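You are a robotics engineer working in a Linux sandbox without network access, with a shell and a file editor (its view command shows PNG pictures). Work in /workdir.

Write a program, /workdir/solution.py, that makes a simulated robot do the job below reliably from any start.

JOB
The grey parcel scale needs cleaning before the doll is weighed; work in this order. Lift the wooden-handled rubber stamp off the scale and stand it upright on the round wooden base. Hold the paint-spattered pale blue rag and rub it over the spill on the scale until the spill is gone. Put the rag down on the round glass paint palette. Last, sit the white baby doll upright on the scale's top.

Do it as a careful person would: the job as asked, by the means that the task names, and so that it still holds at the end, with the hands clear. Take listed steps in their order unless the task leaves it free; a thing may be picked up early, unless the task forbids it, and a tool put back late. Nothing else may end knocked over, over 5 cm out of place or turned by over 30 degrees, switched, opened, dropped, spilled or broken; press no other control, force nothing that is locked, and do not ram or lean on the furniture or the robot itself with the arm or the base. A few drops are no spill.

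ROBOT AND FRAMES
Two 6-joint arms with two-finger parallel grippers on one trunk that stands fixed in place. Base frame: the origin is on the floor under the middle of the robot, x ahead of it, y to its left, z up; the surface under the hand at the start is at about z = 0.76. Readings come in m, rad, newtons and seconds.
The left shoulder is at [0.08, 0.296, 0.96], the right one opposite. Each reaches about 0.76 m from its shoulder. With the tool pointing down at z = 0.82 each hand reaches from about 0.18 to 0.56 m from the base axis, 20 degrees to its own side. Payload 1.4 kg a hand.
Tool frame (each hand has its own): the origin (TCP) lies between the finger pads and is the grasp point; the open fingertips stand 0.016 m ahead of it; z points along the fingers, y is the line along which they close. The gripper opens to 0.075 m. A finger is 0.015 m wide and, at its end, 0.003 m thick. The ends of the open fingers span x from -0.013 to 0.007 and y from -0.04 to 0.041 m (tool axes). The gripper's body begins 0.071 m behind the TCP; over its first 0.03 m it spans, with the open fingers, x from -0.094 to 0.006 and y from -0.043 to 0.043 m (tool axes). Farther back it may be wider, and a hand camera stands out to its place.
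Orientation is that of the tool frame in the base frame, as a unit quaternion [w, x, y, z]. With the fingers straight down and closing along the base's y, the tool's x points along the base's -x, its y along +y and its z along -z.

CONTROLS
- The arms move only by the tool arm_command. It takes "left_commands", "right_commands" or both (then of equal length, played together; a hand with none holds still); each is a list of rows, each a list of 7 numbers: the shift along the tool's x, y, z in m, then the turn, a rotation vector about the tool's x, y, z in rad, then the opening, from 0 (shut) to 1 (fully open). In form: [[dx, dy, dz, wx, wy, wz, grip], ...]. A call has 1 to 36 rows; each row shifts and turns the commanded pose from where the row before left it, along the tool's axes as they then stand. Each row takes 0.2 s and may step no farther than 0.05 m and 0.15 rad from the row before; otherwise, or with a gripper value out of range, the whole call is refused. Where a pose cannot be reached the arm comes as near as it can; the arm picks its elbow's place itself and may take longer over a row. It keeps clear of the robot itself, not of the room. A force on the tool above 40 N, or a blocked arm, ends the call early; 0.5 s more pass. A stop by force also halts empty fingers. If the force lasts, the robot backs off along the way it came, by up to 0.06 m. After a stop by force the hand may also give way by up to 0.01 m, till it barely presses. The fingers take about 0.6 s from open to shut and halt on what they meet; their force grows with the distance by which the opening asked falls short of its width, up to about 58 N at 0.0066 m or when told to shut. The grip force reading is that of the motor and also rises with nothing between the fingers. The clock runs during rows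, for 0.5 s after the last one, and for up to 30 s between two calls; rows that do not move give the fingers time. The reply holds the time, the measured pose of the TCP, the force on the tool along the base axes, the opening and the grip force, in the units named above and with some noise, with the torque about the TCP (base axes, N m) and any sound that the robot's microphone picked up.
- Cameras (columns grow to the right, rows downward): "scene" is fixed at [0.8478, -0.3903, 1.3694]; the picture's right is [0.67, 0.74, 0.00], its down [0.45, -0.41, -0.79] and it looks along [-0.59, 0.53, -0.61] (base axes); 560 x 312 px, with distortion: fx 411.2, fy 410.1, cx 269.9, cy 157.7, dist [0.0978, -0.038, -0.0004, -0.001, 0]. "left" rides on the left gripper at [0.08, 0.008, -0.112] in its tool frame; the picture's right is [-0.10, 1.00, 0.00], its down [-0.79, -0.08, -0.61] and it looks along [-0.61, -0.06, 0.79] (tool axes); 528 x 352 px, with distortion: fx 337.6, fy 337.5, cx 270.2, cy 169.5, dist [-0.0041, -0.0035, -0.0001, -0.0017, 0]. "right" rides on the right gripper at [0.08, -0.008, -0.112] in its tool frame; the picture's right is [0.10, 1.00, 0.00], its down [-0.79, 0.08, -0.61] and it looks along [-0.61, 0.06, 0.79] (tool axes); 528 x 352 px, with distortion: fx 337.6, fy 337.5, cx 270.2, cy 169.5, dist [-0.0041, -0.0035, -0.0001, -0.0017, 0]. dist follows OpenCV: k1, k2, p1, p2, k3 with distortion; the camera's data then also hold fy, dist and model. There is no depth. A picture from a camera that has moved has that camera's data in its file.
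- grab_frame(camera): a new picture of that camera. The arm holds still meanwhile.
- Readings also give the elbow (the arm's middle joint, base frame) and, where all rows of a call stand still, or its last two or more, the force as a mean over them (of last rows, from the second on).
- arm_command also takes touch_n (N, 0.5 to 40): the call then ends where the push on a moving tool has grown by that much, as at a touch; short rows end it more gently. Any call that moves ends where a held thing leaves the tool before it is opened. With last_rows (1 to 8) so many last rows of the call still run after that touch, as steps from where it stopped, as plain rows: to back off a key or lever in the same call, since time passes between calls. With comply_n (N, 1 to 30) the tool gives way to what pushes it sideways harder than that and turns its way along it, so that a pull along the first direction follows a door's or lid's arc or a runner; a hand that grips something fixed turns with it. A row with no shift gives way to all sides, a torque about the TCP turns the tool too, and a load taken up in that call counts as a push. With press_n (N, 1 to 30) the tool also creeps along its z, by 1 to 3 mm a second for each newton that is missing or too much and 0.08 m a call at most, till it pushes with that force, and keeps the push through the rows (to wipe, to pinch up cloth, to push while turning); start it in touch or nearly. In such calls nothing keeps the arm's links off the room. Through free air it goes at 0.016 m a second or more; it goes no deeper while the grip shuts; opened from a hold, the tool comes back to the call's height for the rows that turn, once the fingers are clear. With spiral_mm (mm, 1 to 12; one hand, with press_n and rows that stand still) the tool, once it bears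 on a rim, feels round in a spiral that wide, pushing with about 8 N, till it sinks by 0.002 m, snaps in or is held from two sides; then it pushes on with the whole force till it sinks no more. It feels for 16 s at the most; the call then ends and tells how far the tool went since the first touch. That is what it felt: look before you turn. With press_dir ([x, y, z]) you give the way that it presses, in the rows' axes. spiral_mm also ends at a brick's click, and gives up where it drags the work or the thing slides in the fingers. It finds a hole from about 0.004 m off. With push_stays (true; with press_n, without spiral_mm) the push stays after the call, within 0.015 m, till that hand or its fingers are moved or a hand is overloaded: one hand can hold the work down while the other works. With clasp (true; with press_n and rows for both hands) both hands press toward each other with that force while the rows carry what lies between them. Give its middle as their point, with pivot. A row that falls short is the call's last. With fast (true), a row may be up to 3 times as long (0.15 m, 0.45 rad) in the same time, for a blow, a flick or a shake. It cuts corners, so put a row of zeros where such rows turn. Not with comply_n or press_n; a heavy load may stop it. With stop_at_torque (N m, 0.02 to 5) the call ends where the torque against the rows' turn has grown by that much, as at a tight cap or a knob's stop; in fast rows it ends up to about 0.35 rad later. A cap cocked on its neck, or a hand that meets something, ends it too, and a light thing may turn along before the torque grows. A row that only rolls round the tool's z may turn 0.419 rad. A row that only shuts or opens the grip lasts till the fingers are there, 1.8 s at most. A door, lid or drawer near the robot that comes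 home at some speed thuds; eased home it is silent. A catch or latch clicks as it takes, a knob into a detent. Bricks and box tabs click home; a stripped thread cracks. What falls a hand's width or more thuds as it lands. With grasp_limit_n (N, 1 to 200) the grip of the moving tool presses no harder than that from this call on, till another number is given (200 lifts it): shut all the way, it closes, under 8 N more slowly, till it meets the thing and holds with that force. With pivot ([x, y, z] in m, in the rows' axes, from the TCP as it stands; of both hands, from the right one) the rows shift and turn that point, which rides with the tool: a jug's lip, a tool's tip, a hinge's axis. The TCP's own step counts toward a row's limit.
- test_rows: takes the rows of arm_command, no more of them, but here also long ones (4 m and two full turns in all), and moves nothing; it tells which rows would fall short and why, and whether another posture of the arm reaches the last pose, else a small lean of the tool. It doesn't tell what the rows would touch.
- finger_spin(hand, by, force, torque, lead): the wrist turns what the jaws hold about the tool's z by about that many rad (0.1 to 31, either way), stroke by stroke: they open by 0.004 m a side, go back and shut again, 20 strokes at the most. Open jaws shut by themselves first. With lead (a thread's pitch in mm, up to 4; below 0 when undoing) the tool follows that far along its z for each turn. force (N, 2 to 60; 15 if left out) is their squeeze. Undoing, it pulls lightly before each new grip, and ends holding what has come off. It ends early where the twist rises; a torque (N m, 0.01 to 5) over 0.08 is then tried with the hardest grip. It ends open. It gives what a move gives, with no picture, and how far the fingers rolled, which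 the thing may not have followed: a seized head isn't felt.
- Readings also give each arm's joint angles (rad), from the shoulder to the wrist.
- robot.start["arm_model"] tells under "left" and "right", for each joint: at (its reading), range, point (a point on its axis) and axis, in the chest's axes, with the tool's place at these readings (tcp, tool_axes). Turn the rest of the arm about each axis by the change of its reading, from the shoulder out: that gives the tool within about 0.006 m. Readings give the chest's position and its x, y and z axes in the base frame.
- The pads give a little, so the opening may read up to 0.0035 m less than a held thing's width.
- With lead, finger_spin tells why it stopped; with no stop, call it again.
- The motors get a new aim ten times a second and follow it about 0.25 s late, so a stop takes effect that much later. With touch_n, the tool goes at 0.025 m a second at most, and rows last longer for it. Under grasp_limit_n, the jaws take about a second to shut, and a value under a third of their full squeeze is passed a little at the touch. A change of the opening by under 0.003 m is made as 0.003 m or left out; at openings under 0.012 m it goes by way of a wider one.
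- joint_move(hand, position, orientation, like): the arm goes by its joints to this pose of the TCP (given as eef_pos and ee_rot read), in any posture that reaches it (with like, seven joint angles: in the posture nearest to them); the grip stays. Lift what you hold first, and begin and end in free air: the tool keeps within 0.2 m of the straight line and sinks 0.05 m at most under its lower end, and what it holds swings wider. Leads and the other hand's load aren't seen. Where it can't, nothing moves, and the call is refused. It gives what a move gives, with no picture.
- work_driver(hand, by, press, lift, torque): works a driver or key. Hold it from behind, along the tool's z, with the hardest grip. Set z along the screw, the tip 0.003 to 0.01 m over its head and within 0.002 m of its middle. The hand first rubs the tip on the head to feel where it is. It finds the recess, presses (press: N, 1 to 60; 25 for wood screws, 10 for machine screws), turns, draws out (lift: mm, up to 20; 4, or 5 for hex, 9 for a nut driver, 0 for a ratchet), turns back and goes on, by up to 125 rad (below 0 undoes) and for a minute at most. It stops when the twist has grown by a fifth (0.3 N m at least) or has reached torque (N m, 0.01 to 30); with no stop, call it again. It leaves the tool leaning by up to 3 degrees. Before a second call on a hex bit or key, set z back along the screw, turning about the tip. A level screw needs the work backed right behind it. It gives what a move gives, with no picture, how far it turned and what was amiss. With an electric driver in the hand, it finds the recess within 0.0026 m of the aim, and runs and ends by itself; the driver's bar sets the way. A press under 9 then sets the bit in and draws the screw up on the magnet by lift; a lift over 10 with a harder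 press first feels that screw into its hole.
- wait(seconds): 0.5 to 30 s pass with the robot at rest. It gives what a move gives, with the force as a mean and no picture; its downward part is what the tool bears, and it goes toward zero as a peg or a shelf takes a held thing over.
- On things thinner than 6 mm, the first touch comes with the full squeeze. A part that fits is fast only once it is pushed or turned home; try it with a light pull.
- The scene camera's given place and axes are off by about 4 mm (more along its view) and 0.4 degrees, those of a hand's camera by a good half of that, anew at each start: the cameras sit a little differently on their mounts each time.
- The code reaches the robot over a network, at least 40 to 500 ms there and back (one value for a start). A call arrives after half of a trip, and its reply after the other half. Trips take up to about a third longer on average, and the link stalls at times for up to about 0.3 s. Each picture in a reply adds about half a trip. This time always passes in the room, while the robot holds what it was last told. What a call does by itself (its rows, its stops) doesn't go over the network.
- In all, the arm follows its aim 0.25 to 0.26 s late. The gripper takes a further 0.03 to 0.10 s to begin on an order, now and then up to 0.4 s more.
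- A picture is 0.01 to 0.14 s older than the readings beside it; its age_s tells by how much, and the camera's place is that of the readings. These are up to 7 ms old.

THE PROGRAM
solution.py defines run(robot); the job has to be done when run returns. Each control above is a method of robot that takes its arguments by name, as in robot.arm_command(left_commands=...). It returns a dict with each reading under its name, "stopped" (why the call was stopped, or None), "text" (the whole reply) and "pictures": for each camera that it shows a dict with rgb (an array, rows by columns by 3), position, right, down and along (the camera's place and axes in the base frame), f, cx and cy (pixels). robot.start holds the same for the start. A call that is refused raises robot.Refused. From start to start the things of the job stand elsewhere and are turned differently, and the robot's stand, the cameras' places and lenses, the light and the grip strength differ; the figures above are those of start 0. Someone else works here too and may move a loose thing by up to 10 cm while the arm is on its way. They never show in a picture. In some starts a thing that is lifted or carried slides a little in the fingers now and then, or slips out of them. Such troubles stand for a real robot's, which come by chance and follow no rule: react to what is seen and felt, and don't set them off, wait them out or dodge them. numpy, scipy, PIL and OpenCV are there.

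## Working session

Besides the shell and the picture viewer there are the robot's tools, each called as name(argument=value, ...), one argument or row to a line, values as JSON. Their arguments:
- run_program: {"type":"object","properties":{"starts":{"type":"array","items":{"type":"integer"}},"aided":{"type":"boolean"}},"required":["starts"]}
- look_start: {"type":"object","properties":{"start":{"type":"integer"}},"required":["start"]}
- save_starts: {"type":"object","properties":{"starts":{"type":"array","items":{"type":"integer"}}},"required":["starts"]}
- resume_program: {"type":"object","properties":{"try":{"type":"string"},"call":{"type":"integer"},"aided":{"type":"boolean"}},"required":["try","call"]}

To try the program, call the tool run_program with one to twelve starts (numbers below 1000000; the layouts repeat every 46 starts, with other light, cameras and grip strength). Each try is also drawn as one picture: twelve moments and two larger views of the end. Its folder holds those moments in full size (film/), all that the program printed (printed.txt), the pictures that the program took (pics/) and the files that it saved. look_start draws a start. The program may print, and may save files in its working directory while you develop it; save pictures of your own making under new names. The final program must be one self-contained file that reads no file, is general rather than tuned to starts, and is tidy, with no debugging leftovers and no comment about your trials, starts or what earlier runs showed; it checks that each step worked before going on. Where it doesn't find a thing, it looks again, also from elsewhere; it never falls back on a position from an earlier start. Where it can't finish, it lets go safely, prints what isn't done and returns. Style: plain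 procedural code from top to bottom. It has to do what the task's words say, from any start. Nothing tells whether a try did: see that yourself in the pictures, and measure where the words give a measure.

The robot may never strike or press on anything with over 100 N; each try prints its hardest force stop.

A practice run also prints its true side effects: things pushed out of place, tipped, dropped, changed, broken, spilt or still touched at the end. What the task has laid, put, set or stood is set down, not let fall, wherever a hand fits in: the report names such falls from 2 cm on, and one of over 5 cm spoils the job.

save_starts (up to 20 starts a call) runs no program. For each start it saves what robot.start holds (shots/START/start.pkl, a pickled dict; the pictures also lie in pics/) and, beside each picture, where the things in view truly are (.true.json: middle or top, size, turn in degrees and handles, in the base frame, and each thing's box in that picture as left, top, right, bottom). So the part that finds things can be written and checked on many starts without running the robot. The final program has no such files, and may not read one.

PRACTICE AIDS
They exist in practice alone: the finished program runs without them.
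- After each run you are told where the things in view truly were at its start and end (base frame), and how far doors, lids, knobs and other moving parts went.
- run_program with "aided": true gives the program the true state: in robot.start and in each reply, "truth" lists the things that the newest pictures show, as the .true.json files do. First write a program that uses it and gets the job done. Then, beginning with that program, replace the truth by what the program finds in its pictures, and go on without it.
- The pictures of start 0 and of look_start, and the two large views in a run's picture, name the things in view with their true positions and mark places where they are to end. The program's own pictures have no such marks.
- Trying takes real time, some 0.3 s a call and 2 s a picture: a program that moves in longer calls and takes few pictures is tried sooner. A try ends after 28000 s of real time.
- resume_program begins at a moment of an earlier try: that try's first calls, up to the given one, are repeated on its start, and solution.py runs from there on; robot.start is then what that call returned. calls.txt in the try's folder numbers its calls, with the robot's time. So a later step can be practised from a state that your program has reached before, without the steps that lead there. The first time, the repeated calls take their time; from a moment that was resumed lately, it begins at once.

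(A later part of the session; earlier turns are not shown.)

run_program(
  starts=[1,3,4,6,7,8,10,12,13,14,16,17],
  aided=true,
)

```text
start 1: the program ran to its end; ended at 168 s after 159 calls; force stops 0; side effects: none; picture: runs/009_start1/film.png
truly, at the start (base frame, m): rubber stamp middle [0.347, 0.186, 0.817], turned -154.0 degrees; display base top [0.509, -0.013, 0.771], turned 155.0 degrees; paint rag middle [0.253, 0.408, 0.761], its own corners [[0.143, 0.501, 0.761], [0.158, 0.304, 0.761], [0.356, 0.318, 0.761], [0.341, 0.515, 0.761]], 100% lying open; glass lid palette middle [0.486, 0.399, 0.768], turned 27.0 degrees; baby doll middle [0.287, -0.097, 0.795], turned 143.0 degrees; parcel scale pan top [0.298, 0.17, 0.778], turned -90.0 degrees; doll head middle [0.286, -0.099, 0.86], turned to 0.0 degrees (shut 0.0, open 90.0); doll right arm middle [0.248, -0.091, 0.805], turned to -0.0 degrees (shut 0.0, open 60.0); doll left arm middle [0.304, -0.133, 0.805], turned to -0.0 degrees (shut 0.0, open 60.0); doll right leg middle [0.248, -0.106, 0.771], turned to 0.0 degrees (shut 0.0, open 80.0); doll left leg middle [0.289, -0.137, 0.771], turned to -0.0 degrees (shut 0.0, open 80.0); parcel scale middle [0.28, 0.17, 0.769], turned -90.0 degrees; display base middle [0.509, -0.013, 0.766], turned 155.0 degrees; moss bag middle [0.529, 0.14, 0.77]; silicone finger cap middle [0.448, 0.557, 0.767], turned 161.0 degrees; silicone finger cap middle [0.5, 0.573, 0.767], turned -137.0 degrees
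truly, at the end (base frame, m): rubber stamp middle [0.516, -0.01, 0.811], turned 178.0 degrees; display base top [0.509, -0.013, 0.771], turned 155.0 degrees; paint rag middle [0.497, 0.393, 0.788], its own corners [[0.462, 0.403, 0.776], [0.523, 0.359, 0.774], [0.516, 0.428, 0.774], [0.502, 0.477, 0.769]], 22% lying open; glass lid palette middle [0.486, 0.399, 0.768], turned 27.0 degrees; baby doll middle [0.301, 0.171, 0.813], turned 164.0 degrees; parcel scale pan top [0.298, 0.17, 0.778], turned -90.0 degrees; doll head middle [0.3, 0.169, 0.878], turned to 0.1 degrees (shut 0.0, open 90.0); doll right arm middle [0.262, 0.162, 0.823], turned to -0.0 degrees (shut 0.0, open 60.0); silicone finger cap middle [0.448, 0.557, 0.767], turned 161.0 degrees; parcel scale middle [0.28, 0.17, 0.769], turned -90.0 degrees; doll left arm middle [0.329, 0.144, 0.823], turned to -0.0 degrees (shut 0.0, open 60.0); silicone finger cap middle [0.5, 0.573, 0.767], turned -137.0 degrees; doll left leg middle [0.317, 0.134, 0.789], turned to 0.0 degrees (shut 0.0, open 80.0); parcel scale tare button middle [0.194, 0.115, 0.779], slid to -0.0 (shut 0.0, open 0.002); silicone finger cap middle [0.53, 0.651, 0.767], turned -161.0 degrees
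truly, parts that move: doll head turns from 0 (shut) to 90 (open) degrees: 0 at the start, 0 to 0.1 on the way, 0.1 at the end; doll right arm turns from 0 (shut) to 60 (open) degrees: -0 at the start, -0 to -0 on the way, -0 at the end; doll left arm turns from 0 (shut) to 60 (open) degrees: -0 at the start, -0 to -0 on the way, -0 at the end; doll right leg turns from 0 (shut) to 80 (open) degrees: 0 at the start, 0 to 0 on the way, 0 at the end; doll left leg turns from 0 (shut) to 80 (open) degrees: -0 at the start, -0 to -0 on the way, 0 at the end; parcel scale tare button slides from 0 (shut) to 2 (open) mm: -0 at the start, -0 to -0 on the way, -0 at the end; glue gun trigger turns from 0 (shut) to 17 (open) degrees: -0 at the start, -0 to -0 on the way, -0 at the end

start 3: the program ran to its end; ended at 158 s after 144 calls; force stops 0; side effects: none; picture: runs/009_start3/film.png
truly, at the start (base frame, m): rubber stamp middle [0.346, 0.081, 0.817], turned 130.0 degrees; display base top [0.458, -0.197, 0.771], turned 18.0 degrees; paint rag middle [0.253, 0.308, 0.761], its own corners [[0.143, 0.401, 0.761], [0.158, 0.204, 0.761], [0.356, 0.218, 0.761], [0.341, 0.415, 0.761]], 100% lying open; glass lid palette middle [0.502, 0.33, 0.768], turned -99.0 degrees; baby doll middle [0.303, -0.243, 0.795], turned 2.0 degrees; parcel scale pan top [0.298, 0.07, 0.778], turned -90.0 degrees; parcel scale tare button middle [0.194, 0.015, 0.779], slid to -0.0 (shut 0.0, open 0.002); parcel scale middle [0.28, 0.07, 0.769], turned -90.0 degrees; doll head middle [0.303, -0.241, 0.86], turned to 0.0 degrees (shut 0.0, open 90.0); doll left arm middle [0.268, -0.226, 0.805], turned to -0.0 degrees (shut 0.0, open 60.0); doll right arm middle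 [0.337, -0.224, 0.805], turned to -0.0 degrees (shut 0.0, open 60.0); doll left leg middle [0.277, -0.213, 0.771], turned to 0.0 degrees (shut 0.0, open 80.0); doll right leg middle [0.328, -0.211, 0.771], turned to 0.0 degrees (shut 0.0, open 80.0); silicone finger cap middle [0.448, 0.458, 0.767], turned 161.0 degrees; silicone finger cap middle [0.5, 0.473, 0.767], turned -137.0 degrees; display base middle [0.458, -0.197, 0.766], turned 18.0 degrees
truly, at the end (base frame, m): rubber stamp middle [0.462, -0.195, 0.811], turned 125.0 degrees; display base top [0.458, -0.197, 0.771], turned 18.0 degrees; paint rag middle [0.508, 0.308, 0.788], its own corners [[0.475, 0.328, 0.779], [0.517, 0.297, 0.775], [0.52, 0.308, 0.78], [0.557, 0.324, 0.776]], 25% lying open; glass lid palette middle [0.502, 0.33, 0.768], turned -99.0 degrees; baby doll middle [0.3, 0.071, 0.813], turned 46.0 degrees; parcel scale pan top [0.298, 0.07, 0.778], turned -90.0 degrees; silicone finger cap middle [0.448, 0.458, 0.767], turned 161.0 degrees; silicone finger cap middle [0.5, 0.473, 0.767], turned -137.0 degrees; silicone finger cap middle [0.53, 0.551, 0.767], turned -161.0 degrees; doll right arm middle [0.311, 0.109, 0.823], turned to -0.0 degrees (shut 0.0, open 60.0); display base middle [0.458, -0.197, 0.766], turned 18.0 degrees; doll right leg middle [0.295, 0.111, 0.789], turned to -0.0 degrees (shut 0.0, open 80.0); doll head middle [0.298, 0.073, 0.878], turned to -0.3 degrees (shut 0.0, open 90.0); glue gun trigger middle [0.563, 0.6, 0.777], turned to -0.0 degrees (shut 0.0, open 17.0); doll left arm middle [0.262, 0.059, 0.823], turned to -0.0 degrees (shut 0.0, open 60.0); loaded glue stick middle [0.533, 0.687, 0.777], slid to 0.0 (shut 0.0, open 0.11)
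truly, parts that move: parcel scale tare button slides from 0 (shut) to 2 (open) mm: -0 at the start, -0 to -0 on the way, -0 at the end; doll head turns from 0 (shut) to 90 (open) degrees: 0 at the start, -0.3 to 0 on the way, -0.3 at the end; doll left arm turns from 0 (shut) to 60 (open) degrees: -0 at the start, -0 to -0 on the way, -0 at the end; doll right arm turns from 0 (shut) to 60 (open) degrees: -0 at the start, -0 to -0 on the way, -0 at the end; doll left leg turns from 0 (shut) to 80 (open) degrees: 0 at the start, 0 to 0 on the way, -0 at the end; doll right leg turns from 0 (shut) to 80 (open) degrees: 0 at the start, 0 to 0 on the way, -0 at the end; glue gun trigger turns from 0 (shut) to 17 (open) degrees: -0 at the start, -0 to -0 on the way, -0 at the end; loaded glue stick slides from 0 (shut) to 110 (open) mm: 0 at the start, 0 to 0 on the way, 0 at the end

start 4: the program ran to its end; ended at 177 s after 157 calls; force stops 0; side effects: none; picture: runs/009_start4/film.png
truly, at the start (base frame, m): rubber stamp middle [0.402, 0.082, 0.817], turned -90.0 degrees; display base top [0.454, -0.115, 0.771], turned -8.0 degrees; paint rag middle [0.303, 0.308, 0.761], its own corners [[0.193, 0.401, 0.761], [0.208, 0.204, 0.761], [0.406, 0.218, 0.761], [0.391, 0.415, 0.761]], 100% lying open; glass lid palette middle [0.542, 0.304, 0.768], turned 114.0 degrees; baby doll middle [0.216, -0.089, 0.795], turned -175.0 degrees; parcel scale pan top [0.348, 0.07, 0.778], turned -90.0 degrees; doll head middle [0.216, -0.091, 0.86], turned to 0.0 degrees (shut 0.0, open 90.0); doll left arm middle [0.252, -0.104, 0.805], turned to -0.0 degrees (shut 0.0, open 60.0); doll right arm middle [0.183, -0.11, 0.805], turned to -0.0 degrees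 (shut 0.0, open 60.0); parcel scale tare button middle [0.244, 0.015, 0.779], slid to -0.0 (shut 0.0, open 0.002); doll left leg middle [0.244, -0.118, 0.771], turned to 0.0 degrees (shut 0.0, open 80.0); doll right leg middle [0.193, -0.122, 0.771], turned to 0.0 degrees (shut 0.0, open 80.0); parcel scale middle [0.33, 0.07, 0.769], turned -90.0 degrees; display base middle [0.454, -0.115, 0.766], turned -8.0 degrees; moss bag middle [0.579, 0.04, 0.77]; silicone finger cap middle [0.498, 0.457, 0.767], turned 161.0 degrees
truly, at the end (base frame, m): rubber stamp middle [0.46, -0.114, 0.811], turned -112.0 degrees; display base top [0.454, -0.115, 0.771], turned -7.0 degrees; paint rag middle [0.551, 0.314, 0.789], its own corners [[0.525, 0.327, 0.776], [0.504, 0.28, 0.774], [0.605, 0.322, 0.771], [0.593, 0.317, 0.773]], 19% lying open; glass lid palette middle [0.542, 0.304, 0.768], turned 114.0 degrees; baby doll middle [0.351, 0.073, 0.813], turned -177.0 degrees; parcel scale pan top [0.348, 0.07, 0.778], turned -90.0 degrees; silicone finger cap middle [0.498, 0.457, 0.767], turned 161.0 degrees; silicone finger cap middle [0.55, 0.473, 0.767], turned -137.0 degrees; doll head middle [0.351, 0.071, 0.878], turned to -0.0 degrees (shut 0.0, open 90.0); silicone finger cap middle [0.58, 0.551, 0.767], turned -161.0 degrees; doll right arm middle [0.317, 0.052, 0.823], turned to -0.0 degrees (shut 0.0, open 60.0); parcel scale middle [0.33, 0.07, 0.769], turned -90.0 degrees; doll left arm middle [0.386, 0.056, 0.823], turned to -0.0 degrees (shut 0.0, open 60.0)
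truly, parts that move: doll head turns from 0 (shut) to 90 (open) degrees: 0 at the start, 0 to 0 on the way, -0 at the end; doll left arm turns from 0 (shut) to 60 (open) degrees: -0 at the start, -0 to -0 on the way, -0 at the end; doll right arm turns from 0 (shut) to 60 (open) degrees: -0 at the start, -0 to -0 on the way, -0 at the end; parcel scale tare button slides from 0 (shut) to 2 (open) mm: -0 at the start, -0 to -0 on the way, -0 at the end; doll left leg turns from 0 (shut) to 80 (open) degrees: 0 at the start, 0 to 0 on the way, 0 at the end; doll right leg turns from 0 (shut) to 80 (open) degrees: 0 at the start, 0 to 0 on the way, 0 at the end; glue gun trigger turns from 0 (shut) to 17 (open) degrees: -0 at the start, -0 to -0 on the way, -0 at the end; glue gun stand turns from 70 (shut) to 0 (open) degrees: 0 at the start, 0 to 0 on the way, 0 at the end

start 6: the program ran to its end; ended at 165 s after 156 calls; force stops 0; side effects: none; picture: runs/009_start6/film.png
truly, at the start (base frame, m): rubber stamp middle [0.334, 0.117, 0.817], turned 106.0 degrees; display base top [0.496, -0.093, 0.771], turned -20.0 degrees; paint rag middle [0.253, 0.358, 0.761], its own corners [[0.143, 0.451, 0.761], [0.158, 0.254, 0.761], [0.356, 0.268, 0.761], [0.341, 0.465, 0.761]], 100% lying open; glass lid palette middle [0.501, 0.324, 0.768], turned -178.0 degrees; baby doll middle [0.277, -0.239, 0.795], turned 72.0 degrees; parcel scale pan top [0.298, 0.12, 0.778], turned -90.0 degrees; doll right arm middle [0.271, -0.2, 0.805], turned to -0.0 degrees (shut 0.0, open 60.0); doll head middle [0.275, -0.238, 0.86], turned to -0.0 degrees (shut 0.0, open 90.0); parcel scale tare button middle [0.194, 0.065, 0.779], slid to -0.0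 (shut 0.0, open 0.002); parcel scale middle [0.28, 0.12, 0.769], turned -90.0 degrees; display base middle [0.496, -0.093, 0.766], turned -20.0 degrees; doll right leg middle [0.256, -0.205, 0.771], turned to -0.0 degrees (shut 0.0, open 80.0); doll left arm middle [0.249, -0.266, 0.805], turned to -0.0 degrees (shut 0.0, open 60.0); doll left leg middle [0.239, -0.253, 0.771], turned to -0.0 degrees (shut 0.0, open 80.0); moss bag middle [0.529, 0.09, 0.77]; glue trimming middle [0.602, 0.188, 0.761], its own corners [[0.588, 0.2, 0.761], [0.603, 0.182, 0.761], [0.614, 0.18, 0.761], [0.616, 0.187, 0.761]], 100% lying open
truly, at the end (base frame, m): rubber stamp middle [0.499, -0.087, 0.811], turned 76.0 degrees; display base top [0.496, -0.093, 0.771], turned -20.0 degrees; paint rag middle [0.513, 0.318, 0.787], its own corners [[0.476, 0.354, 0.775], [0.497, 0.282, 0.775], [0.562, 0.355, 0.772], [0.586, 0.365, 0.764]], 28% lying open; glass lid palette middle [0.501, 0.324, 0.768], turned -178.0 degrees; baby doll middle [0.297, 0.128, 0.813], turned 116.0 degrees; parcel scale pan top [0.298, 0.12, 0.778], turned -90.0 degrees; silicone finger cap middle [0.448, 0.507, 0.767], turned 161.0 degrees; doll right arm middle [0.265, 0.151, 0.823], turned to -0.0 degrees (shut 0.0, open 60.0); doll head middle [0.295, 0.127, 0.878], turned to -0.6 degrees (shut 0.0, open 90.0); doll right leg middle [0.257, 0.137, 0.789], turned to -0.0 degrees (shut 0.0, open 80.0); silicone finger cap middle [0.5, 0.523, 0.767], turned -137.0 degrees; parcel scale middle [0.28, 0.12, 0.769], turned -90.0 degrees; doll left arm middle [0.296, 0.089, 0.823], turned to -0.0 degrees (shut 0.0, open 60.0); doll left leg middle [0.28, 0.092, 0.789], turned to 0.0 degrees (shut 0.0, open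 80.0)
truly, parts that move: doll right arm turns from 0 (shut) to 60 (open) degrees: -0 at the start, -0 to -0 on the way, -0 at the end; doll head turns from 0 (shut) to 90 (open) degrees: -0 at the start, -0.6 to -0 on the way, -0.6 at the end; parcel scale tare button slides from 0 (shut) to 2 (open) mm: -0 at the start, -0 to -0 on the way, -0 at the end; doll right leg turns from 0 (shut) to 80 (open) degrees: -0 at the start, -0 to -0 on the way, -0 at the end; doll left arm turns from 0 (shut) to 60 (open) degrees: -0 at the start, -0 to -0 on the way, -0 at the end; doll left leg turns from 0 (shut) to 80 (open) degrees: -0 at the start, -0 to -0 on the way, 0 at the end

start 7: the program ran to its end; ended at 192 s after 162 calls; force stops 0; side effects: none; picture: runs/009_start7/film.png
truly, at the start (base frame, m): rubber stamp middle [0.509, 0.059, 0.817], turned 3.0 degrees; display base top [0.555, -0.183, 0.771], turned -66.0 degrees; paint rag middle [0.403, 0.308, 0.761], its own corners [[0.293, 0.401, 0.761], [0.308, 0.204, 0.761], [0.506, 0.218, 0.761], [0.491, 0.415, 0.761]], 100% lying open; glass lid palette middle [0.641, 0.302, 0.768], turned 89.0 degrees; baby doll middle [0.325, -0.243, 0.795], turned -10.0 degrees; parcel scale pan top [0.448, 0.07, 0.778], turned -90.0 degrees; doll head middle [0.325, -0.241, 0.86], turned to 0.0 degrees (shut 0.0, open 90.0); doll left arm middle [0.294, -0.219, 0.805], turned to -0.0 degrees (shut 0.0, open 60.0); parcel scale tare button middle [0.344, 0.015, 0.779], slid to -0.0 (shut 0.0, open 0.002); doll right arm middle [0.362, -0.231, 0.805], turned to -0.0 degrees (shut 0.0, open 60.0); doll left leg middle [0.305, -0.208, 0.771], turned to -0.0 degrees (shut 0.0, open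 80.0); doll right leg middle [0.356, -0.217, 0.771], turned to -0.0 degrees (shut 0.0, open 80.0); parcel scale middle [0.43, 0.07, 0.769], turned -90.0 degrees; display base middle [0.555, -0.183, 0.766], turned -66.0 degrees; moss bag middle [0.679, 0.04, 0.77]
truly, at the end (base frame, m): rubber stamp middle [0.57, -0.184, 0.811], turned -28.0 degrees; display base top [0.555, -0.183, 0.771], turned -66.0 degrees; paint rag middle [0.657, 0.294, 0.79], its own corners [[0.607, 0.306, 0.775], [0.635, 0.292, 0.776], [0.688, 0.298, 0.774], [0.689, 0.286, 0.773]], 25% lying open; glass lid palette middle [0.641, 0.302, 0.768], turned 89.0 degrees; baby doll middle [0.462, 0.06, 0.813], turned 21.0 degrees; parcel scale pan top [0.448, 0.07, 0.778], turned -90.0 degrees; silicone finger cap middle [0.598, 0.457, 0.767], turned 161.0 degrees
truly, parts that move: doll head turns from 0 (shut) to 90 (open) degrees: 0 at the start, 0 to 0.1 on the way, 0.1 at the end; doll left arm turns from 0 (shut) to 60 (open) degrees: -0 at the start, -0 to -0 on the way, -0 at the end; parcel scale tare button slides from 0 (shut) to 2 (open) mm: -0 at the start, -0 to -0 on the way, -0 at the end; doll right arm turns from 0 (shut) to 60 (open) degrees: -0 at the start, -0 to -0 on the way, -0 at the end; doll left leg turns from 0 (shut) to 80 (open) degrees: -0 at the start, -0 to -0 on the way, 0 at the end; doll right leg turns from 0 (shut) to 80 (open) degrees: -0 at the start, -0 to -0 on the way, 0 at the end

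start 8: the program ran to its end; ended at 169 s after 152 calls; force stops 0; side effects: none; picture: runs/009_start8/film.png
truly, at the start (base frame, m): rubber stamp middle [0.416, 0.079, 0.817], turned 15.0 degrees; display base top [0.459, -0.21, 0.771], turned 145.0 degrees; paint rag middle [0.303, 0.308, 0.761], its own corners [[0.193, 0.401, 0.761], [0.208, 0.204, 0.761], [0.406, 0.218, 0.761], [0.391, 0.415, 0.761]], 100% lying open; glass lid palette middle [0.543, 0.276, 0.768], turned 172.0 degrees; baby doll middle [0.25, -0.112, 0.795], turned 6.0 degrees; parcel scale pan top [0.348, 0.07, 0.778], turned -90.0 degrees; doll head middle [0.25, -0.11, 0.86], turned to -0.0 degrees (shut 0.0, open 90.0); doll right arm middle [0.283, -0.09, 0.805], turned to -0.0 degrees (shut 0.0, open 60.0); doll left arm middle [0.214, -0.097, 0.805], turned to -0.0 degrees (shut 0.0, open 60.0); doll right leg middle [0.272, -0.078, 0.771], turned to 0.0 degrees (shut 0.0, open 80.0); doll left leg middle [0.221, -0.084, 0.771], turned to 0.0 degrees (shut 0.0, open 80.0); parcel scale tare button middle [0.244, 0.015, 0.779], slid to -0.0 (shut 0.0, open 0.002); parcel scale middle [0.33, 0.07, 0.769], turned -90.0 degrees; display base middle [0.459, -0.21, 0.766], turned 145.0 degrees; moss bag middle [0.579, 0.04, 0.77]; silicone finger cap middle [0.498, 0.458, 0.767], turned 161.0 degrees
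truly, at the end (base frame, m): rubber stamp middle [0.457, -0.207, 0.811], turned -20.0 degrees; display base top [0.459, -0.21, 0.771], turned 145.0 degrees; paint rag middle [0.557, 0.271, 0.788], its own corners [[0.515, 0.256, 0.775], [0.52, 0.27, 0.776], [0.619, 0.271, 0.769], [0.589, 0.271, 0.774]], 21% lying open; glass lid palette middle [0.543, 0.276, 0.768], turned 172.0 degrees; baby doll middle [0.346, 0.074, 0.813], turned 12.0 degrees; parcel scale pan top [0.348, 0.07, 0.778], turned -90.0 degrees; silicone finger cap middle [0.498, 0.458, 0.767], turned 161.0 degrees; silicone finger cap middle [0.55, 0.473, 0.767], turned -137.0 degrees; doll head middle [0.346, 0.076, 0.878], turned to 0.0 degrees (shut 0.0, open 90.0); display base middle [0.459, -0.21, 0.766], turned 145.0 degrees; doll left leg middle [0.314, 0.099, 0.789], turned to 0.0 degrees (shut 0.0, open 80.0); doll right arm middle [0.376, 0.099, 0.823], turned to -0.0 degrees (shut 0.0, open 60.0); doll right leg middle [0.364, 0.11, 0.789], turned to 0.0 degrees (shut 0.0, open 80.0); silicone finger cap middle [0.58, 0.551, 0.767], turned -161.0 degrees; parcel scale middle [0.33, 0.07, 0.769], turned -90.0 degrees
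truly, parts that move: doll head turns from 0 (shut) to 90 (open) degrees: -0 at the start, -0 to -0 on the way, 0 at the end; doll right arm turns from 0 (shut) to 60 (open) degrees: -0 at the start, -0 to -0 on the way, -0 at the end; doll left arm turns from 0 (shut) to 60 (open) degrees: -0 at the start, -0 to -0 on the way, -0 at the end; doll right leg turns from 0 (shut) to 80 (open) degrees: 0 at the start, 0 to 0 on the way, 0 at the end; doll left leg turns from 0 (shut) to 80 (open) degrees: 0 at the start, 0 to 0 on the way, 0 at the end; parcel scale tare button slides from 0 (shut) to 2 (open) mm: -0 at the start, -0 to -0 on the way, -0 at the end

start 10: the program ran to its end; ended at 157 s after 153 calls; force stops 0; side effects: none; picture: runs/009_start10/film.png
truly, at the start (base frame, m): rubber stamp middle [0.359, 0.064, 0.817], turned 43.0 degrees; display base top [0.51, -0.117, 0.771], turned 166.0 degrees; paint rag middle [0.253, 0.308, 0.761], its own corners [[0.143, 0.401, 0.761], [0.158, 0.204, 0.761], [0.356, 0.218, 0.761], [0.341, 0.415, 0.761]], 100% lying open; glass lid palette middle [0.483, 0.3, 0.768], turned 165.0 degrees; baby doll middle [0.314, -0.293, 0.795], turned 46.0 degrees; parcel scale pan top [0.298, 0.07, 0.778], turned -90.0 degrees; parcel scale tare button middle [0.194, 0.015, 0.779], slid to -0.0 (shut 0.0, open 0.002); parcel scale middle [0.28, 0.07, 0.769], turned -90.0 degrees; doll head middle [0.312, -0.292, 0.86], turned to -0.0 degrees (shut 0.0, open 90.0); doll right arm middle [0.325, -0.255, 0.805], turned to -0.0 degrees (shut 0.0, open 60.0); moss bag middle [0.529, 0.04, 0.77]; glue trimming middle [0.602, 0.138, 0.761], its own corners [[0.588, 0.15, 0.761], [0.603, 0.132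, 0.761], [0.614, 0.13, 0.761], [0.616, 0.137, 0.761]], 100% lying open; doll right leg middle [0.309, -0.253, 0.771], turned to -0.0 degrees (shut 0.0, open 80.0); silicone finger cap middle [0.448, 0.457, 0.767], turned 161.0 degrees; doll left arm middle [0.277, -0.305, 0.805], turned to -0.0 degrees (shut 0.0, open 60.0); doll left leg middle [0.274, -0.29, 0.771], turned to -0.0 degrees (shut 0.0, open 80.0)
truly, at the end (base frame, m): rubber stamp middle [0.515, -0.114, 0.811], turned 14.0 degrees; display base top [0.51, -0.117, 0.771], turned 166.0 degrees; paint rag middle [0.476, 0.307, 0.787], its own corners [[0.482, 0.35, 0.774], [0.425, 0.275, 0.771], [0.536, 0.32, 0.772], [0.521, 0.314, 0.774]], 26% lying open; glass lid palette middle [0.483, 0.3, 0.768], turned 165.0 degrees; baby doll middle [0.304, 0.064, 0.813], turned 101.0 degrees; parcel scale pan top [0.298, 0.07, 0.778], turned -90.0 degrees; silicone finger cap middle [0.448, 0.457, 0.767], turned 161.0 degrees; silicone finger cap middle [0.5, 0.473, 0.767], turned -137.0 degrees; doll head middle [0.302, 0.064, 0.878], turned to -0.0 degrees (shut 0.0, open 90.0); silicone finger cap middle [0.53, 0.551, 0.767], turned -161.0 degrees; parcel scale middle [0.28, 0.07, 0.769], turned -90.0 degrees; glue gun trigger middle [0.563, 0.599, 0.777], turned to -0.0 degrees (shut 0.0, open 17.0); doll left arm middle [0.293, 0.026, 0.823], turned to -0.0 degrees (shut 0.0, open 60.0)
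truly, parts that move: parcel scale tare button slides from 0 (shut) to 2 (open) mm: -0 at the start, -0 to -0 on the way, -0 at the end; doll head turns from 0 (shut) to 90 (open) degrees: -0 at the start, -0 to -0 on the way, -0 at the end; doll right arm turns from 0 (shut) to 60 (open) degrees: -0 at the start, -0 to -0 on the way, -0 at the end; doll right leg turns from 0 (shut) to 80 (open) degrees: -0 at the start, -0 to -0 on the way, 0 at the end; doll left arm turns from 0 (shut) to 60 (open) degrees: -0 at the start, -0 to -0 on the way, -0 at the end; doll left leg turns from 0 (shut) to 80 (open) degrees: -0 at the start, -0 to -0 on the way, 0 at the end; glue gun trigger turns from 0 (shut) to 17 (open) degrees: -0 at the start, -0 to -0 on the way, -0 at the end

start 12: the program ran to its end; ended at 212 s after 153 calls; force stops 0; side effects: none; picture: runs/009_start12/film.png
truly, at the start (base frame, m): rubber stamp middle [0.381, 0.123, 0.817], turned 68.0 degrees; display base top [0.588, -0.044, 0.771], turned 18.0 degrees; paint rag middle [0.303, 0.358, 0.761], its own corners [[0.193, 0.451, 0.761], [0.208, 0.254, 0.761], [0.406, 0.268, 0.761], [0.391, 0.465, 0.761]], 100% lying open; glass lid palette middle [0.545, 0.357, 0.768], turned -96.0 degrees; baby doll middle [0.283, -0.184, 0.795], turned 134.0 degrees; parcel scale pan top [0.348, 0.12, 0.778], turned -90.0 degrees; doll head middle [0.281, -0.185, 0.86], turned to -0.0 degrees (shut 0.0, open 90.0); doll right arm middle [0.246, -0.172, 0.805], turned to -0.0 degrees (shut 0.0, open 60.0); parcel scale tare button middle [0.244, 0.065, 0.779], slid to -0.0 (shut 0.0, open 0.002); doll left arm middle [0.294, -0.222, 0.805], turned to -0.0 degrees (shut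 0.0, open 60.0); doll right leg middle [0.243, -0.187, 0.771], turned to -0.0 degrees (shut 0.0, open 80.0); parcel scale middle [0.33, 0.12, 0.769], turned -90.0 degrees; silicone finger cap middle [0.498, 0.507, 0.767], turned 161.0 degrees; doll left leg middle [0.278, -0.224, 0.771], turned to -0.0 degrees (shut 0.0, open 80.0); moss bag middle [0.579, 0.09, 0.77]; display base middle [0.588, -0.044, 0.766], turned 18.0 degrees
truly, at the end (base frame, m): rubber stamp middle [0.594, -0.039, 0.811], turned 41.0 degrees; display base top [0.588, -0.044, 0.771], turned 18.0 degrees; paint rag middle [0.561, 0.353, 0.789], its own corners [[0.527, 0.419, 0.773], [0.522, 0.321, 0.776], [0.592, 0.374, 0.773], [0.602, 0.355, 0.776]], 25% lying open; glass lid palette middle [0.545, 0.357, 0.768], turned -96.0 degrees; baby doll middle [0.352, 0.123, 0.813], turned 162.0 degrees; parcel scale pan top [0.348, 0.12, 0.778], turned -90.0 degrees; silicone finger cap middle [0.498, 0.507, 0.767], turned 161.0 degrees; doll head middle [0.351, 0.122, 0.878], turned to -0.0 degrees (shut 0.0, open 90.0); doll right arm middle [0.313, 0.117, 0.823], turned to -0.0 degrees (shut 0.0, open 60.0); silicone finger cap middle [0.55, 0.523, 0.767], turned -137.0 degrees; parcel scale middle [0.33, 0.12, 0.769], turned -90.0 degrees; doll left arm middle [0.379, 0.095, 0.823], turned to -0.0 degrees (shut 0.0, open 60.0); doll left leg middle [0.366, 0.086, 0.789], turned to 0.0 degrees (shut 0.0, open 80.0); parcel scale tare button middle [0.244, 0.065, 0.779], slid to -0.0 (shut 0.0, open 0.002); silicone finger cap middle [0.58, 0.601, 0.767], turned -161.0 degrees
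truly, parts that move: doll head turns from 0 (shut) to 90 (open) degrees: -0 at the start, -0 to -0 on the way, -0 at the end; doll right arm turns from 0 (shut) to 60 (open) degrees: -0 at the start, -0 to -0 on the way, -0 at the end; parcel scale tare button slides from 0 (shut) to 2 (open) mm: -0 at the start, -0 to -0 on the way, -0 at the end; doll left arm turns from 0 (shut) to 60 (open) degrees: -0 at the start, -0 to -0 on the way, -0 at the end; doll right leg turns from 0 (shut) to 80 (open) degrees: -0 at the start, -0 to -0 on the way, 0 at the end; doll left leg turns from 0 (shut) to 80 (open) degrees: -0 at the start, -0 to -0 on the way, 0 at the end; glue gun trigger turns from 0 (shut) to 17 (open) degrees: -0 at the start, -0 to -0 on the way, -0 at the end

start 13: the program ran to its end; ended at 171 s after 151 calls; force stops 0; side effects: none; picture: runs/009_start13/film.png
truly, at the start (base frame, m): rubber stamp middle [0.357, 0.119, 0.817], turned -99.0 degrees; display base top [0.52, -0.066, 0.771], turned 46.0 degrees; paint rag middle [0.253, 0.358, 0.761], its own corners [[0.143, 0.451, 0.761], [0.158, 0.254, 0.761], [0.356, 0.268, 0.761], [0.341, 0.465, 0.761]], 100% lying open; glass lid palette middle [0.515, 0.368, 0.768], turned -93.0 degrees; baby doll middle [0.231, -0.064, 0.795], turned -108.0 degrees; parcel scale pan top [0.298, 0.12, 0.778], turned -90.0 degrees; doll head middle [0.233, -0.065, 0.86], turned to 0.0 degrees (shut 0.0, open 90.0); doll left arm middle [0.259, -0.037, 0.805], turned to -0.0 degrees (shut 0.0, open 60.0); doll right arm middle [0.238, -0.103, 0.805], turned to -0.0 degrees (shut 0.0, open 60.0); doll left leg middle [0.268, -0.049, 0.771], turned to -0.0 degrees (shut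 0.0, open 80.0); doll right leg middle [0.253, -0.098, 0.771], turned to 0.0 degrees (shut 0.0, open 80.0); parcel scale tare button middle [0.194, 0.065, 0.779], slid to -0.0 (shut 0.0, open 0.002); parcel scale middle [0.28, 0.12, 0.769], turned -90.0 degrees; display base middle [0.52, -0.066, 0.766], turned 46.0 degrees; moss bag middle [0.529, 0.09, 0.77]; silicone finger cap middle [0.448, 0.507, 0.767], turned 161.0 degrees
truly, at the end (base frame, m): rubber stamp middle [0.525, -0.067, 0.811], turned -124.0 degrees; display base top [0.52, -0.066, 0.771], turned 46.0 degrees; paint rag middle [0.522, 0.365, 0.786], its own corners [[0.488, 0.383, 0.777], [0.46, 0.377, 0.773], [0.561, 0.38, 0.774], [0.611, 0.376, 0.762]], 28% lying open; glass lid palette middle [0.515, 0.368, 0.768], turned -93.0 degrees; baby doll middle [0.304, 0.118, 0.813], turned -101.0 degrees; parcel scale pan top [0.298, 0.12, 0.778], turned -90.0 degrees; silicone finger cap middle [0.448, 0.507, 0.767], turned 161.0 degrees; doll head middle [0.306, 0.117, 0.878], turned to -0.0 degrees (shut 0.0, open 90.0); doll left arm middle [0.329, 0.148, 0.823], turned to -0.0 degrees (shut 0.0, open 60.0); silicone finger cap middle [0.5, 0.523, 0.767], turned -137.0 degrees; doll left leg middle [0.34, 0.137, 0.789], turned to 0.0 degrees (shut 0.0, open 80.0); parcel scale middle [0.28, 0.12, 0.769], turned -90.0 degrees; silicone finger cap middle [0.53, 0.601, 0.767], turned -161.0 degrees; doll right arm middle [0.315, 0.08, 0.823], turned to -0.0 degrees (shut 0.0, open 60.0); doll right leg middle [0.329, 0.087, 0.789], turned to 0.0 degrees (shut 0.0, open 80.0); parcel scale tare button middle [0.194, 0.065, 0.779], slid to -0.0 (shut 0.0, open 0.002)
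truly, parts that move: doll head turns from 0 (shut) to 90 (open) degrees: 0 at the start, 0 to 0 on the way, -0 at the end; doll left arm turns from 0 (shut) to 60 (open) degrees: -0 at the start, -0 to -0 on the way, -0 at the end; doll right arm turns from 0 (shut) to 60 (open) degrees: -0 at the start, -0 to -0 on the way, -0 at the end; doll left leg turns from 0 (shut) to 80 (open) degrees: -0 at the start, -0 to -0 on the way, 0 at the end; doll right leg turns from 0 (shut) to 80 (open) degrees: 0 at the start, 0 to 0 on the way, 0 at the end; parcel scale tare button slides from 0 (shut) to 2 (open) mm: -0 at the start, -0 to -0 on the way, -0 at the end; glue gun stand turns from 70 (shut) to 0 (open) degrees: 0 at the start, 0 to 0 on the way, 0 at the end; glue gun trigger turns from 0 (shut) to 17 (open) degrees: -0 at the start, -0 to -0 on the way, -0 at the end

start 14: the program ran to its end; ended at 166 s after 154 calls; force stops 0; side effects: none; picture: runs/009_start14/film.png
truly, at the start (base frame, m): rubber stamp middle [0.335, 0.109, 0.817], turned -86.0 degrees; display base top [0.545, -0.071, 0.771], turned -89.0 degrees; paint rag middle [0.253, 0.358, 0.761], its own corners [[0.143, 0.451, 0.761], [0.158, 0.254, 0.761], [0.356, 0.268, 0.761], [0.341, 0.465, 0.761]], 100% lying open; glass lid palette middle [0.467, 0.365, 0.768], turned 172.0 degrees; baby doll middle [0.211, -0.113, 0.795], turned -75.0 degrees; parcel scale pan top [0.298, 0.12, 0.778], turned -90.0 degrees; doll head middle [0.213, -0.113, 0.86], turned to -0.0 degrees (shut 0.0, open 90.0); doll left arm middle [0.22, -0.075, 0.805], turned to -0.0 degrees (shut 0.0, open 60.0); doll left leg middle [0.235, -0.081, 0.771], turned to -0.0 degrees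 (shut 0.0, open 80.0); doll right arm middle [0.237, -0.142, 0.805], turned to -0.0 degrees (shut 0.0, open 60.0); parcel scale middle [0.28, 0.12, 0.769], turned -90.0 degrees; doll right leg middle [0.248, -0.13, 0.771], turned to -0.0 degrees (shut 0.0, open 80.0); silicone finger cap middle [0.448, 0.507, 0.767], turned 161.0 degrees; silicone finger cap middle [0.5, 0.523, 0.767], turned -137.0 degrees; moss bag middle [0.529, 0.09, 0.77]; display base middle [0.545, -0.071, 0.766], turned -89.0 degrees
truly, at the end (base frame, m): paint rag middle [0.472, 0.371, 0.787], its own corners [[0.413, 0.351, 0.773], [0.417, 0.379, 0.773], [0.53, 0.329, 0.77], [0.518, 0.389, 0.773]], 23% lying open; glass lid palette middle [0.467, 0.365, 0.768], turned 172.0 degrees; baby doll middle [0.298, 0.119, 0.813], turned -66.0 degrees; parcel scale pan top [0.298, 0.12, 0.778], turned -90.0 degrees; silicone finger cap middle [0.448, 0.507, 0.767], turned 161.0 degrees; doll left arm middle [0.301, 0.158, 0.823], turned to -0.0 degrees (shut 0.0, open 60.0); doll head middle [0.3, 0.12, 0.878], turned to -0.0 degrees (shut 0.0, open 90.0); doll left leg middle [0.316, 0.155, 0.789], turned to 0.0 degrees (shut 0.0, open 80.0); silicone finger cap middle [0.5, 0.523, 0.767], turned -137.0 degrees; parcel scale middle [0.28, 0.12, 0.769], turned -90.0 degrees; doll right arm middle [0.329, 0.095, 0.823], turned to -0.0 degrees (shut 0.0, open 60.0); doll right leg middle [0.337, 0.108, 0.789], turned to 0.0 degrees (shut 0.0, open 80.0); silicone finger cap middle [0.53, 0.601, 0.767], turned -161.0 degrees; parcel scale tare button middle [0.194, 0.065, 0.779], slid to -0.0 (shut 0.0, open 0.002); glue gun trigger middle [0.563, 0.649, 0.777], turned to -0.0 degrees (shut 0.0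, open 17.0)
truly, parts that move: doll head turns from 0 (shut) to 90 (open) degrees: -0 at the start, -0 to -0 on the way, -0 at the end; doll left arm turns from 0 (shut) to 60 (open) degrees: -0 at the start, -0 to -0 on the way, -0 at the end; doll left leg turns from 0 (shut) to 80 (open) degrees: -0 at the start, -0 to -0 on the way, 0 at the end; doll right arm turns from 0 (shut) to 60 (open) degrees: -0 at the start, -0 to -0 on the way, -0 at the end; doll right leg turns from 0 (shut) to 80 (open) degrees: -0 at the start, -0 to -0 on the way, 0 at the end; glue gun trigger turns from 0 (shut) to 17 (open) degrees: -0 at the start, -0 to -0 on the way, -0 at the end; parcel scale tare button slides from 0 (shut) to 2 (open) mm: -0 at the start, -0 to -0 on the way, -0 at the end; glue gun stand turns from 70 (shut) to 0 (open) degrees: 0 at the start, 0 to 0 on the way, 0 at the end

start 16: the program ran to its end; ended at 185 s after 179 calls; force stops 0; side effects: none; picture: runs/009_start16/film.png
truly, at the start (base frame, m): rubber stamp middle [0.348, 0.17, 0.817], turned -90.0 degrees; display base top [0.449, -0.116, 0.771], turned 121.0 degrees; paint rag middle [0.253, 0.408, 0.761], its own corners [[0.143, 0.501, 0.761], [0.158, 0.304, 0.761], [0.356, 0.318, 0.761], [0.341, 0.515, 0.761]], 100% lying open; glass lid palette middle [0.487, 0.415, 0.768], turned 167.0 degrees; baby doll middle [0.29, -0.023, 0.795], turned 31.0 degrees; parcel scale pan top [0.298, 0.17, 0.778], turned -90.0 degrees; doll head middle [0.289, -0.021, 0.86], turned to 0.0 degrees (shut 0.0, open 90.0); doll left arm middle [0.251, -0.026, 0.805], turned to -0.0 degrees (shut 0.0, open 60.0); doll right arm middle [0.31, 0.011, 0.805], turned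 to -0.0 degrees (shut 0.0, open 60.0); doll left leg middle [0.252, -0.01, 0.771], turned to -0.0 degrees (shut 0.0, open 80.0); doll right leg middle [0.295, 0.017, 0.771], turned to 0.0 degrees (shut 0.0, open 80.0); parcel scale tare button middle [0.194, 0.115, 0.779], slid to -0.0 (shut 0.0, open 0.002); parcel scale middle [0.28, 0.17, 0.769], turned -90.0 degrees; display base middle [0.449, -0.116, 0.766], turned 121.0 degrees; moss bag middle [0.529, 0.14, 0.77]; silicone finger cap middle [0.448, 0.557, 0.767], turned 161.0 degrees
truly, at the end (base frame, m): rubber stamp middle [0.456, -0.104, 0.811], turned -118.0 degrees; display base top [0.449, -0.116, 0.771], turned 121.0 degrees; paint rag middle [0.488, 0.418, 0.787], its own corners [[0.5, 0.41, 0.777], [0.445, 0.428, 0.777], [0.555, 0.413, 0.771], [0.455, 0.45, 0.774]], 23% lying open; glass lid palette middle [0.487, 0.415, 0.768], turned 167.0 degrees; baby doll middle [0.287, 0.188, 0.813], turned 51.0 degrees; parcel scale pan top [0.298, 0.17, 0.778], turned -90.0 degrees; doll right arm middle [0.295, 0.227, 0.823], turned to -0.0 degrees (shut 0.0, open 60.0); doll head middle [0.286, 0.19, 0.878], turned to 3.0 degrees (shut 0.0, open 90.0); doll right leg middle [0.279, 0.228, 0.789], turned to 0.0 degrees (shut 0.0, open 80.0); doll left arm middle [0.251, 0.173, 0.823], turned to -0.0 degrees (shut 0.0, open 60.0); doll left leg middle [0.247, 0.188, 0.789], turned to 0.0 degrees (shut 0.0, open 80.0); silicone finger cap middle [0.448, 0.557, 0.767], turned 161.0 degrees; parcel scale middle [0.28, 0.17, 0.769], turned -90.0 degrees; silicone finger cap middle [0.5, 0.573, 0.767], turned -137.0 degrees; parcel scale tare button middle [0.194, 0.115, 0.779], slid to -0.0 (shut 0.0,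 open 0.002); silicone finger cap middle [0.53, 0.651, 0.767], turned -161.0 degrees
truly, parts that move: doll head turns from 0 (shut) to 90 (open) degrees: 0 at the start, 0 to 4.3 on the way, 3 at the end; doll left arm turns from 0 (shut) to 60 (open) degrees: -0 at the start, -0 to -0 on the way, -0 at the end; doll right arm turns from 0 (shut) to 60 (open) degrees: -0 at the start, -0 to -0 on the way, -0 at the end; doll left leg turns from 0 (shut) to 80 (open) degrees: -0 at the start, -0 to -0 on the way, 0 at the end; doll right leg turns from 0 (shut) to 80 (open) degrees: 0 at the start, 0 to 0 on the way, 0 at the end; parcel scale tare button slides from 0 (shut) to 2 (open) mm: -0 at the start, -0 to -0 on the way, -0 at the end; loaded glue stick slides from 0 (shut) to 110 (open) mm: 0 at the start, 0 to 0 on the way, 0 at the end; glue gun trigger turns from 0 (shut) to 17 (open) degrees: -0 at the start, -0 to -0 on the way, -0 at the end

start 17: the program ran to its end; ended at 172 s after 161 calls; force stops 0; side effects: none; picture: runs/009_start17/film.png
truly, at the start (base frame, m): rubber stamp middle [0.339, 0.131, 0.817], turned 94.0 degrees; display base top [0.524, -0.14, 0.771], turned 81.0 degrees; paint rag middle [0.253, 0.358, 0.761], its own corners [[0.143, 0.451, 0.761], [0.158, 0.254, 0.761], [0.356, 0.268, 0.761], [0.341, 0.465, 0.761]], 100% lying open; glass lid palette middle [0.495, 0.369, 0.768], turned -13.0 degrees; baby doll middle [0.357, -0.217, 0.795], turned -52.0 degrees; parcel scale pan top [0.298, 0.12, 0.778], turned -90.0 degrees; doll head middle [0.359, -0.216, 0.86], turned to -0.0 degrees (shut 0.0, open 90.0); doll left arm middle [0.35, -0.178, 0.805], turned to -0.0 degrees (shut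 0.0, open 60.0); doll left leg middle [0.366, -0.178, 0.771], turned to -0.0 degrees (shut 0.0, open 80.0); parcel scale middle [0.28, 0.12, 0.769], turned -90.0 degrees; doll right arm middle [0.393, -0.233, 0.805], turned to -0.0 degrees (shut 0.0, open 60.0); silicone finger cap middle [0.448, 0.507, 0.767], turned 161.0 degrees; doll right leg middle [0.397, -0.218, 0.771], turned to 0.0 degrees (shut 0.0, open 80.0); silicone finger cap middle [0.5, 0.523, 0.767], turned -137.0 degrees; display base middle [0.524, -0.14, 0.766], turned 81.0 degrees; moss bag middle [0.529, 0.09, 0.77]
truly, at the end (base frame, m): rubber stamp middle [0.532, -0.137, 0.811], turned 59.0 degrees; display base top [0.524, -0.14, 0.771], turned 81.0 degrees; paint rag middle [0.507, 0.373, 0.785], its own corners [[0.479, 0.408, 0.775], [0.475, 0.322, 0.774], [0.585, 0.359, 0.767], [0.553, 0.438, 0.768]], 28% lying open; glass lid palette middle [0.495, 0.369, 0.768], turned -13.0 degrees; baby doll middle [0.302, 0.116, 0.813], turned -7.0 degrees; silicone finger cap middle [0.448, 0.507, 0.767], turned 161.0 degrees; doll left arm middle [0.27, 0.138, 0.823], turned to -0.0 degrees (shut 0.0, open 60.0); doll head middle [0.302, 0.118, 0.878], turned to -0.1 degrees (shut 0.0, open 90.0); doll left leg middle [0.281, 0.15, 0.789], turned to -0.0 degrees (shut 0.0, open 80.0); silicone finger cap middle [0.5, 0.523, 0.767], turned -137.0 degrees; doll right arm middle [0.339, 0.13, 0.823], turned to -0.0 degrees (shut 0.0, open 60.0); doll right leg middle [0.331, 0.143, 0.789], turned to -0.0 degrees (shut 0.0, open 80.0); parcel scale middle [0.28, 0.12, 0.769], turned -90.0 degrees; silicone finger cap middle [0.53, 0.601, 0.767], turned -161.0 degrees; glue gun trigger middle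 [0.563, 0.649, 0.777], turned to -0.0 degrees (shut 0.0, open 17.0)
truly, parts that move: doll head turns from 0 (shut) to 90 (open) degrees: -0 at the start, -0.1 to -0 on the way, -0.1 at the end; doll left arm turns from 0 (shut) to 60 (open) degrees: -0 at the start, -0 to -0 on the way, -0 at the end; doll left leg turns from 0 (shut) to 80 (open) degrees: -0 at the start, -0 to -0 on the way, -0 at the end; doll right arm turns from 0 (shut) to 60 (open) degrees: -0 at the start, -0 to -0 on the way, -0 at the end; doll right leg turns from 0 (shut) to 80 (open) degrees: 0 at the start, 0 to 0 on the way, -0 at the end; glue gun trigger turns from 0 (shut) to 17 (open) degrees: -0 at the start, -0 to -0 on the way, -0 at the end; parcel scale tare button slides from 0 (shut) to 2 (open) mm: -0 at the start, -0 to -0 on the way, -0 at the end; glue gun stand turns from 70 (shut) to 0 (open) degrees: 0 at the start, 0 to 0 on the way, 0 at the end
```

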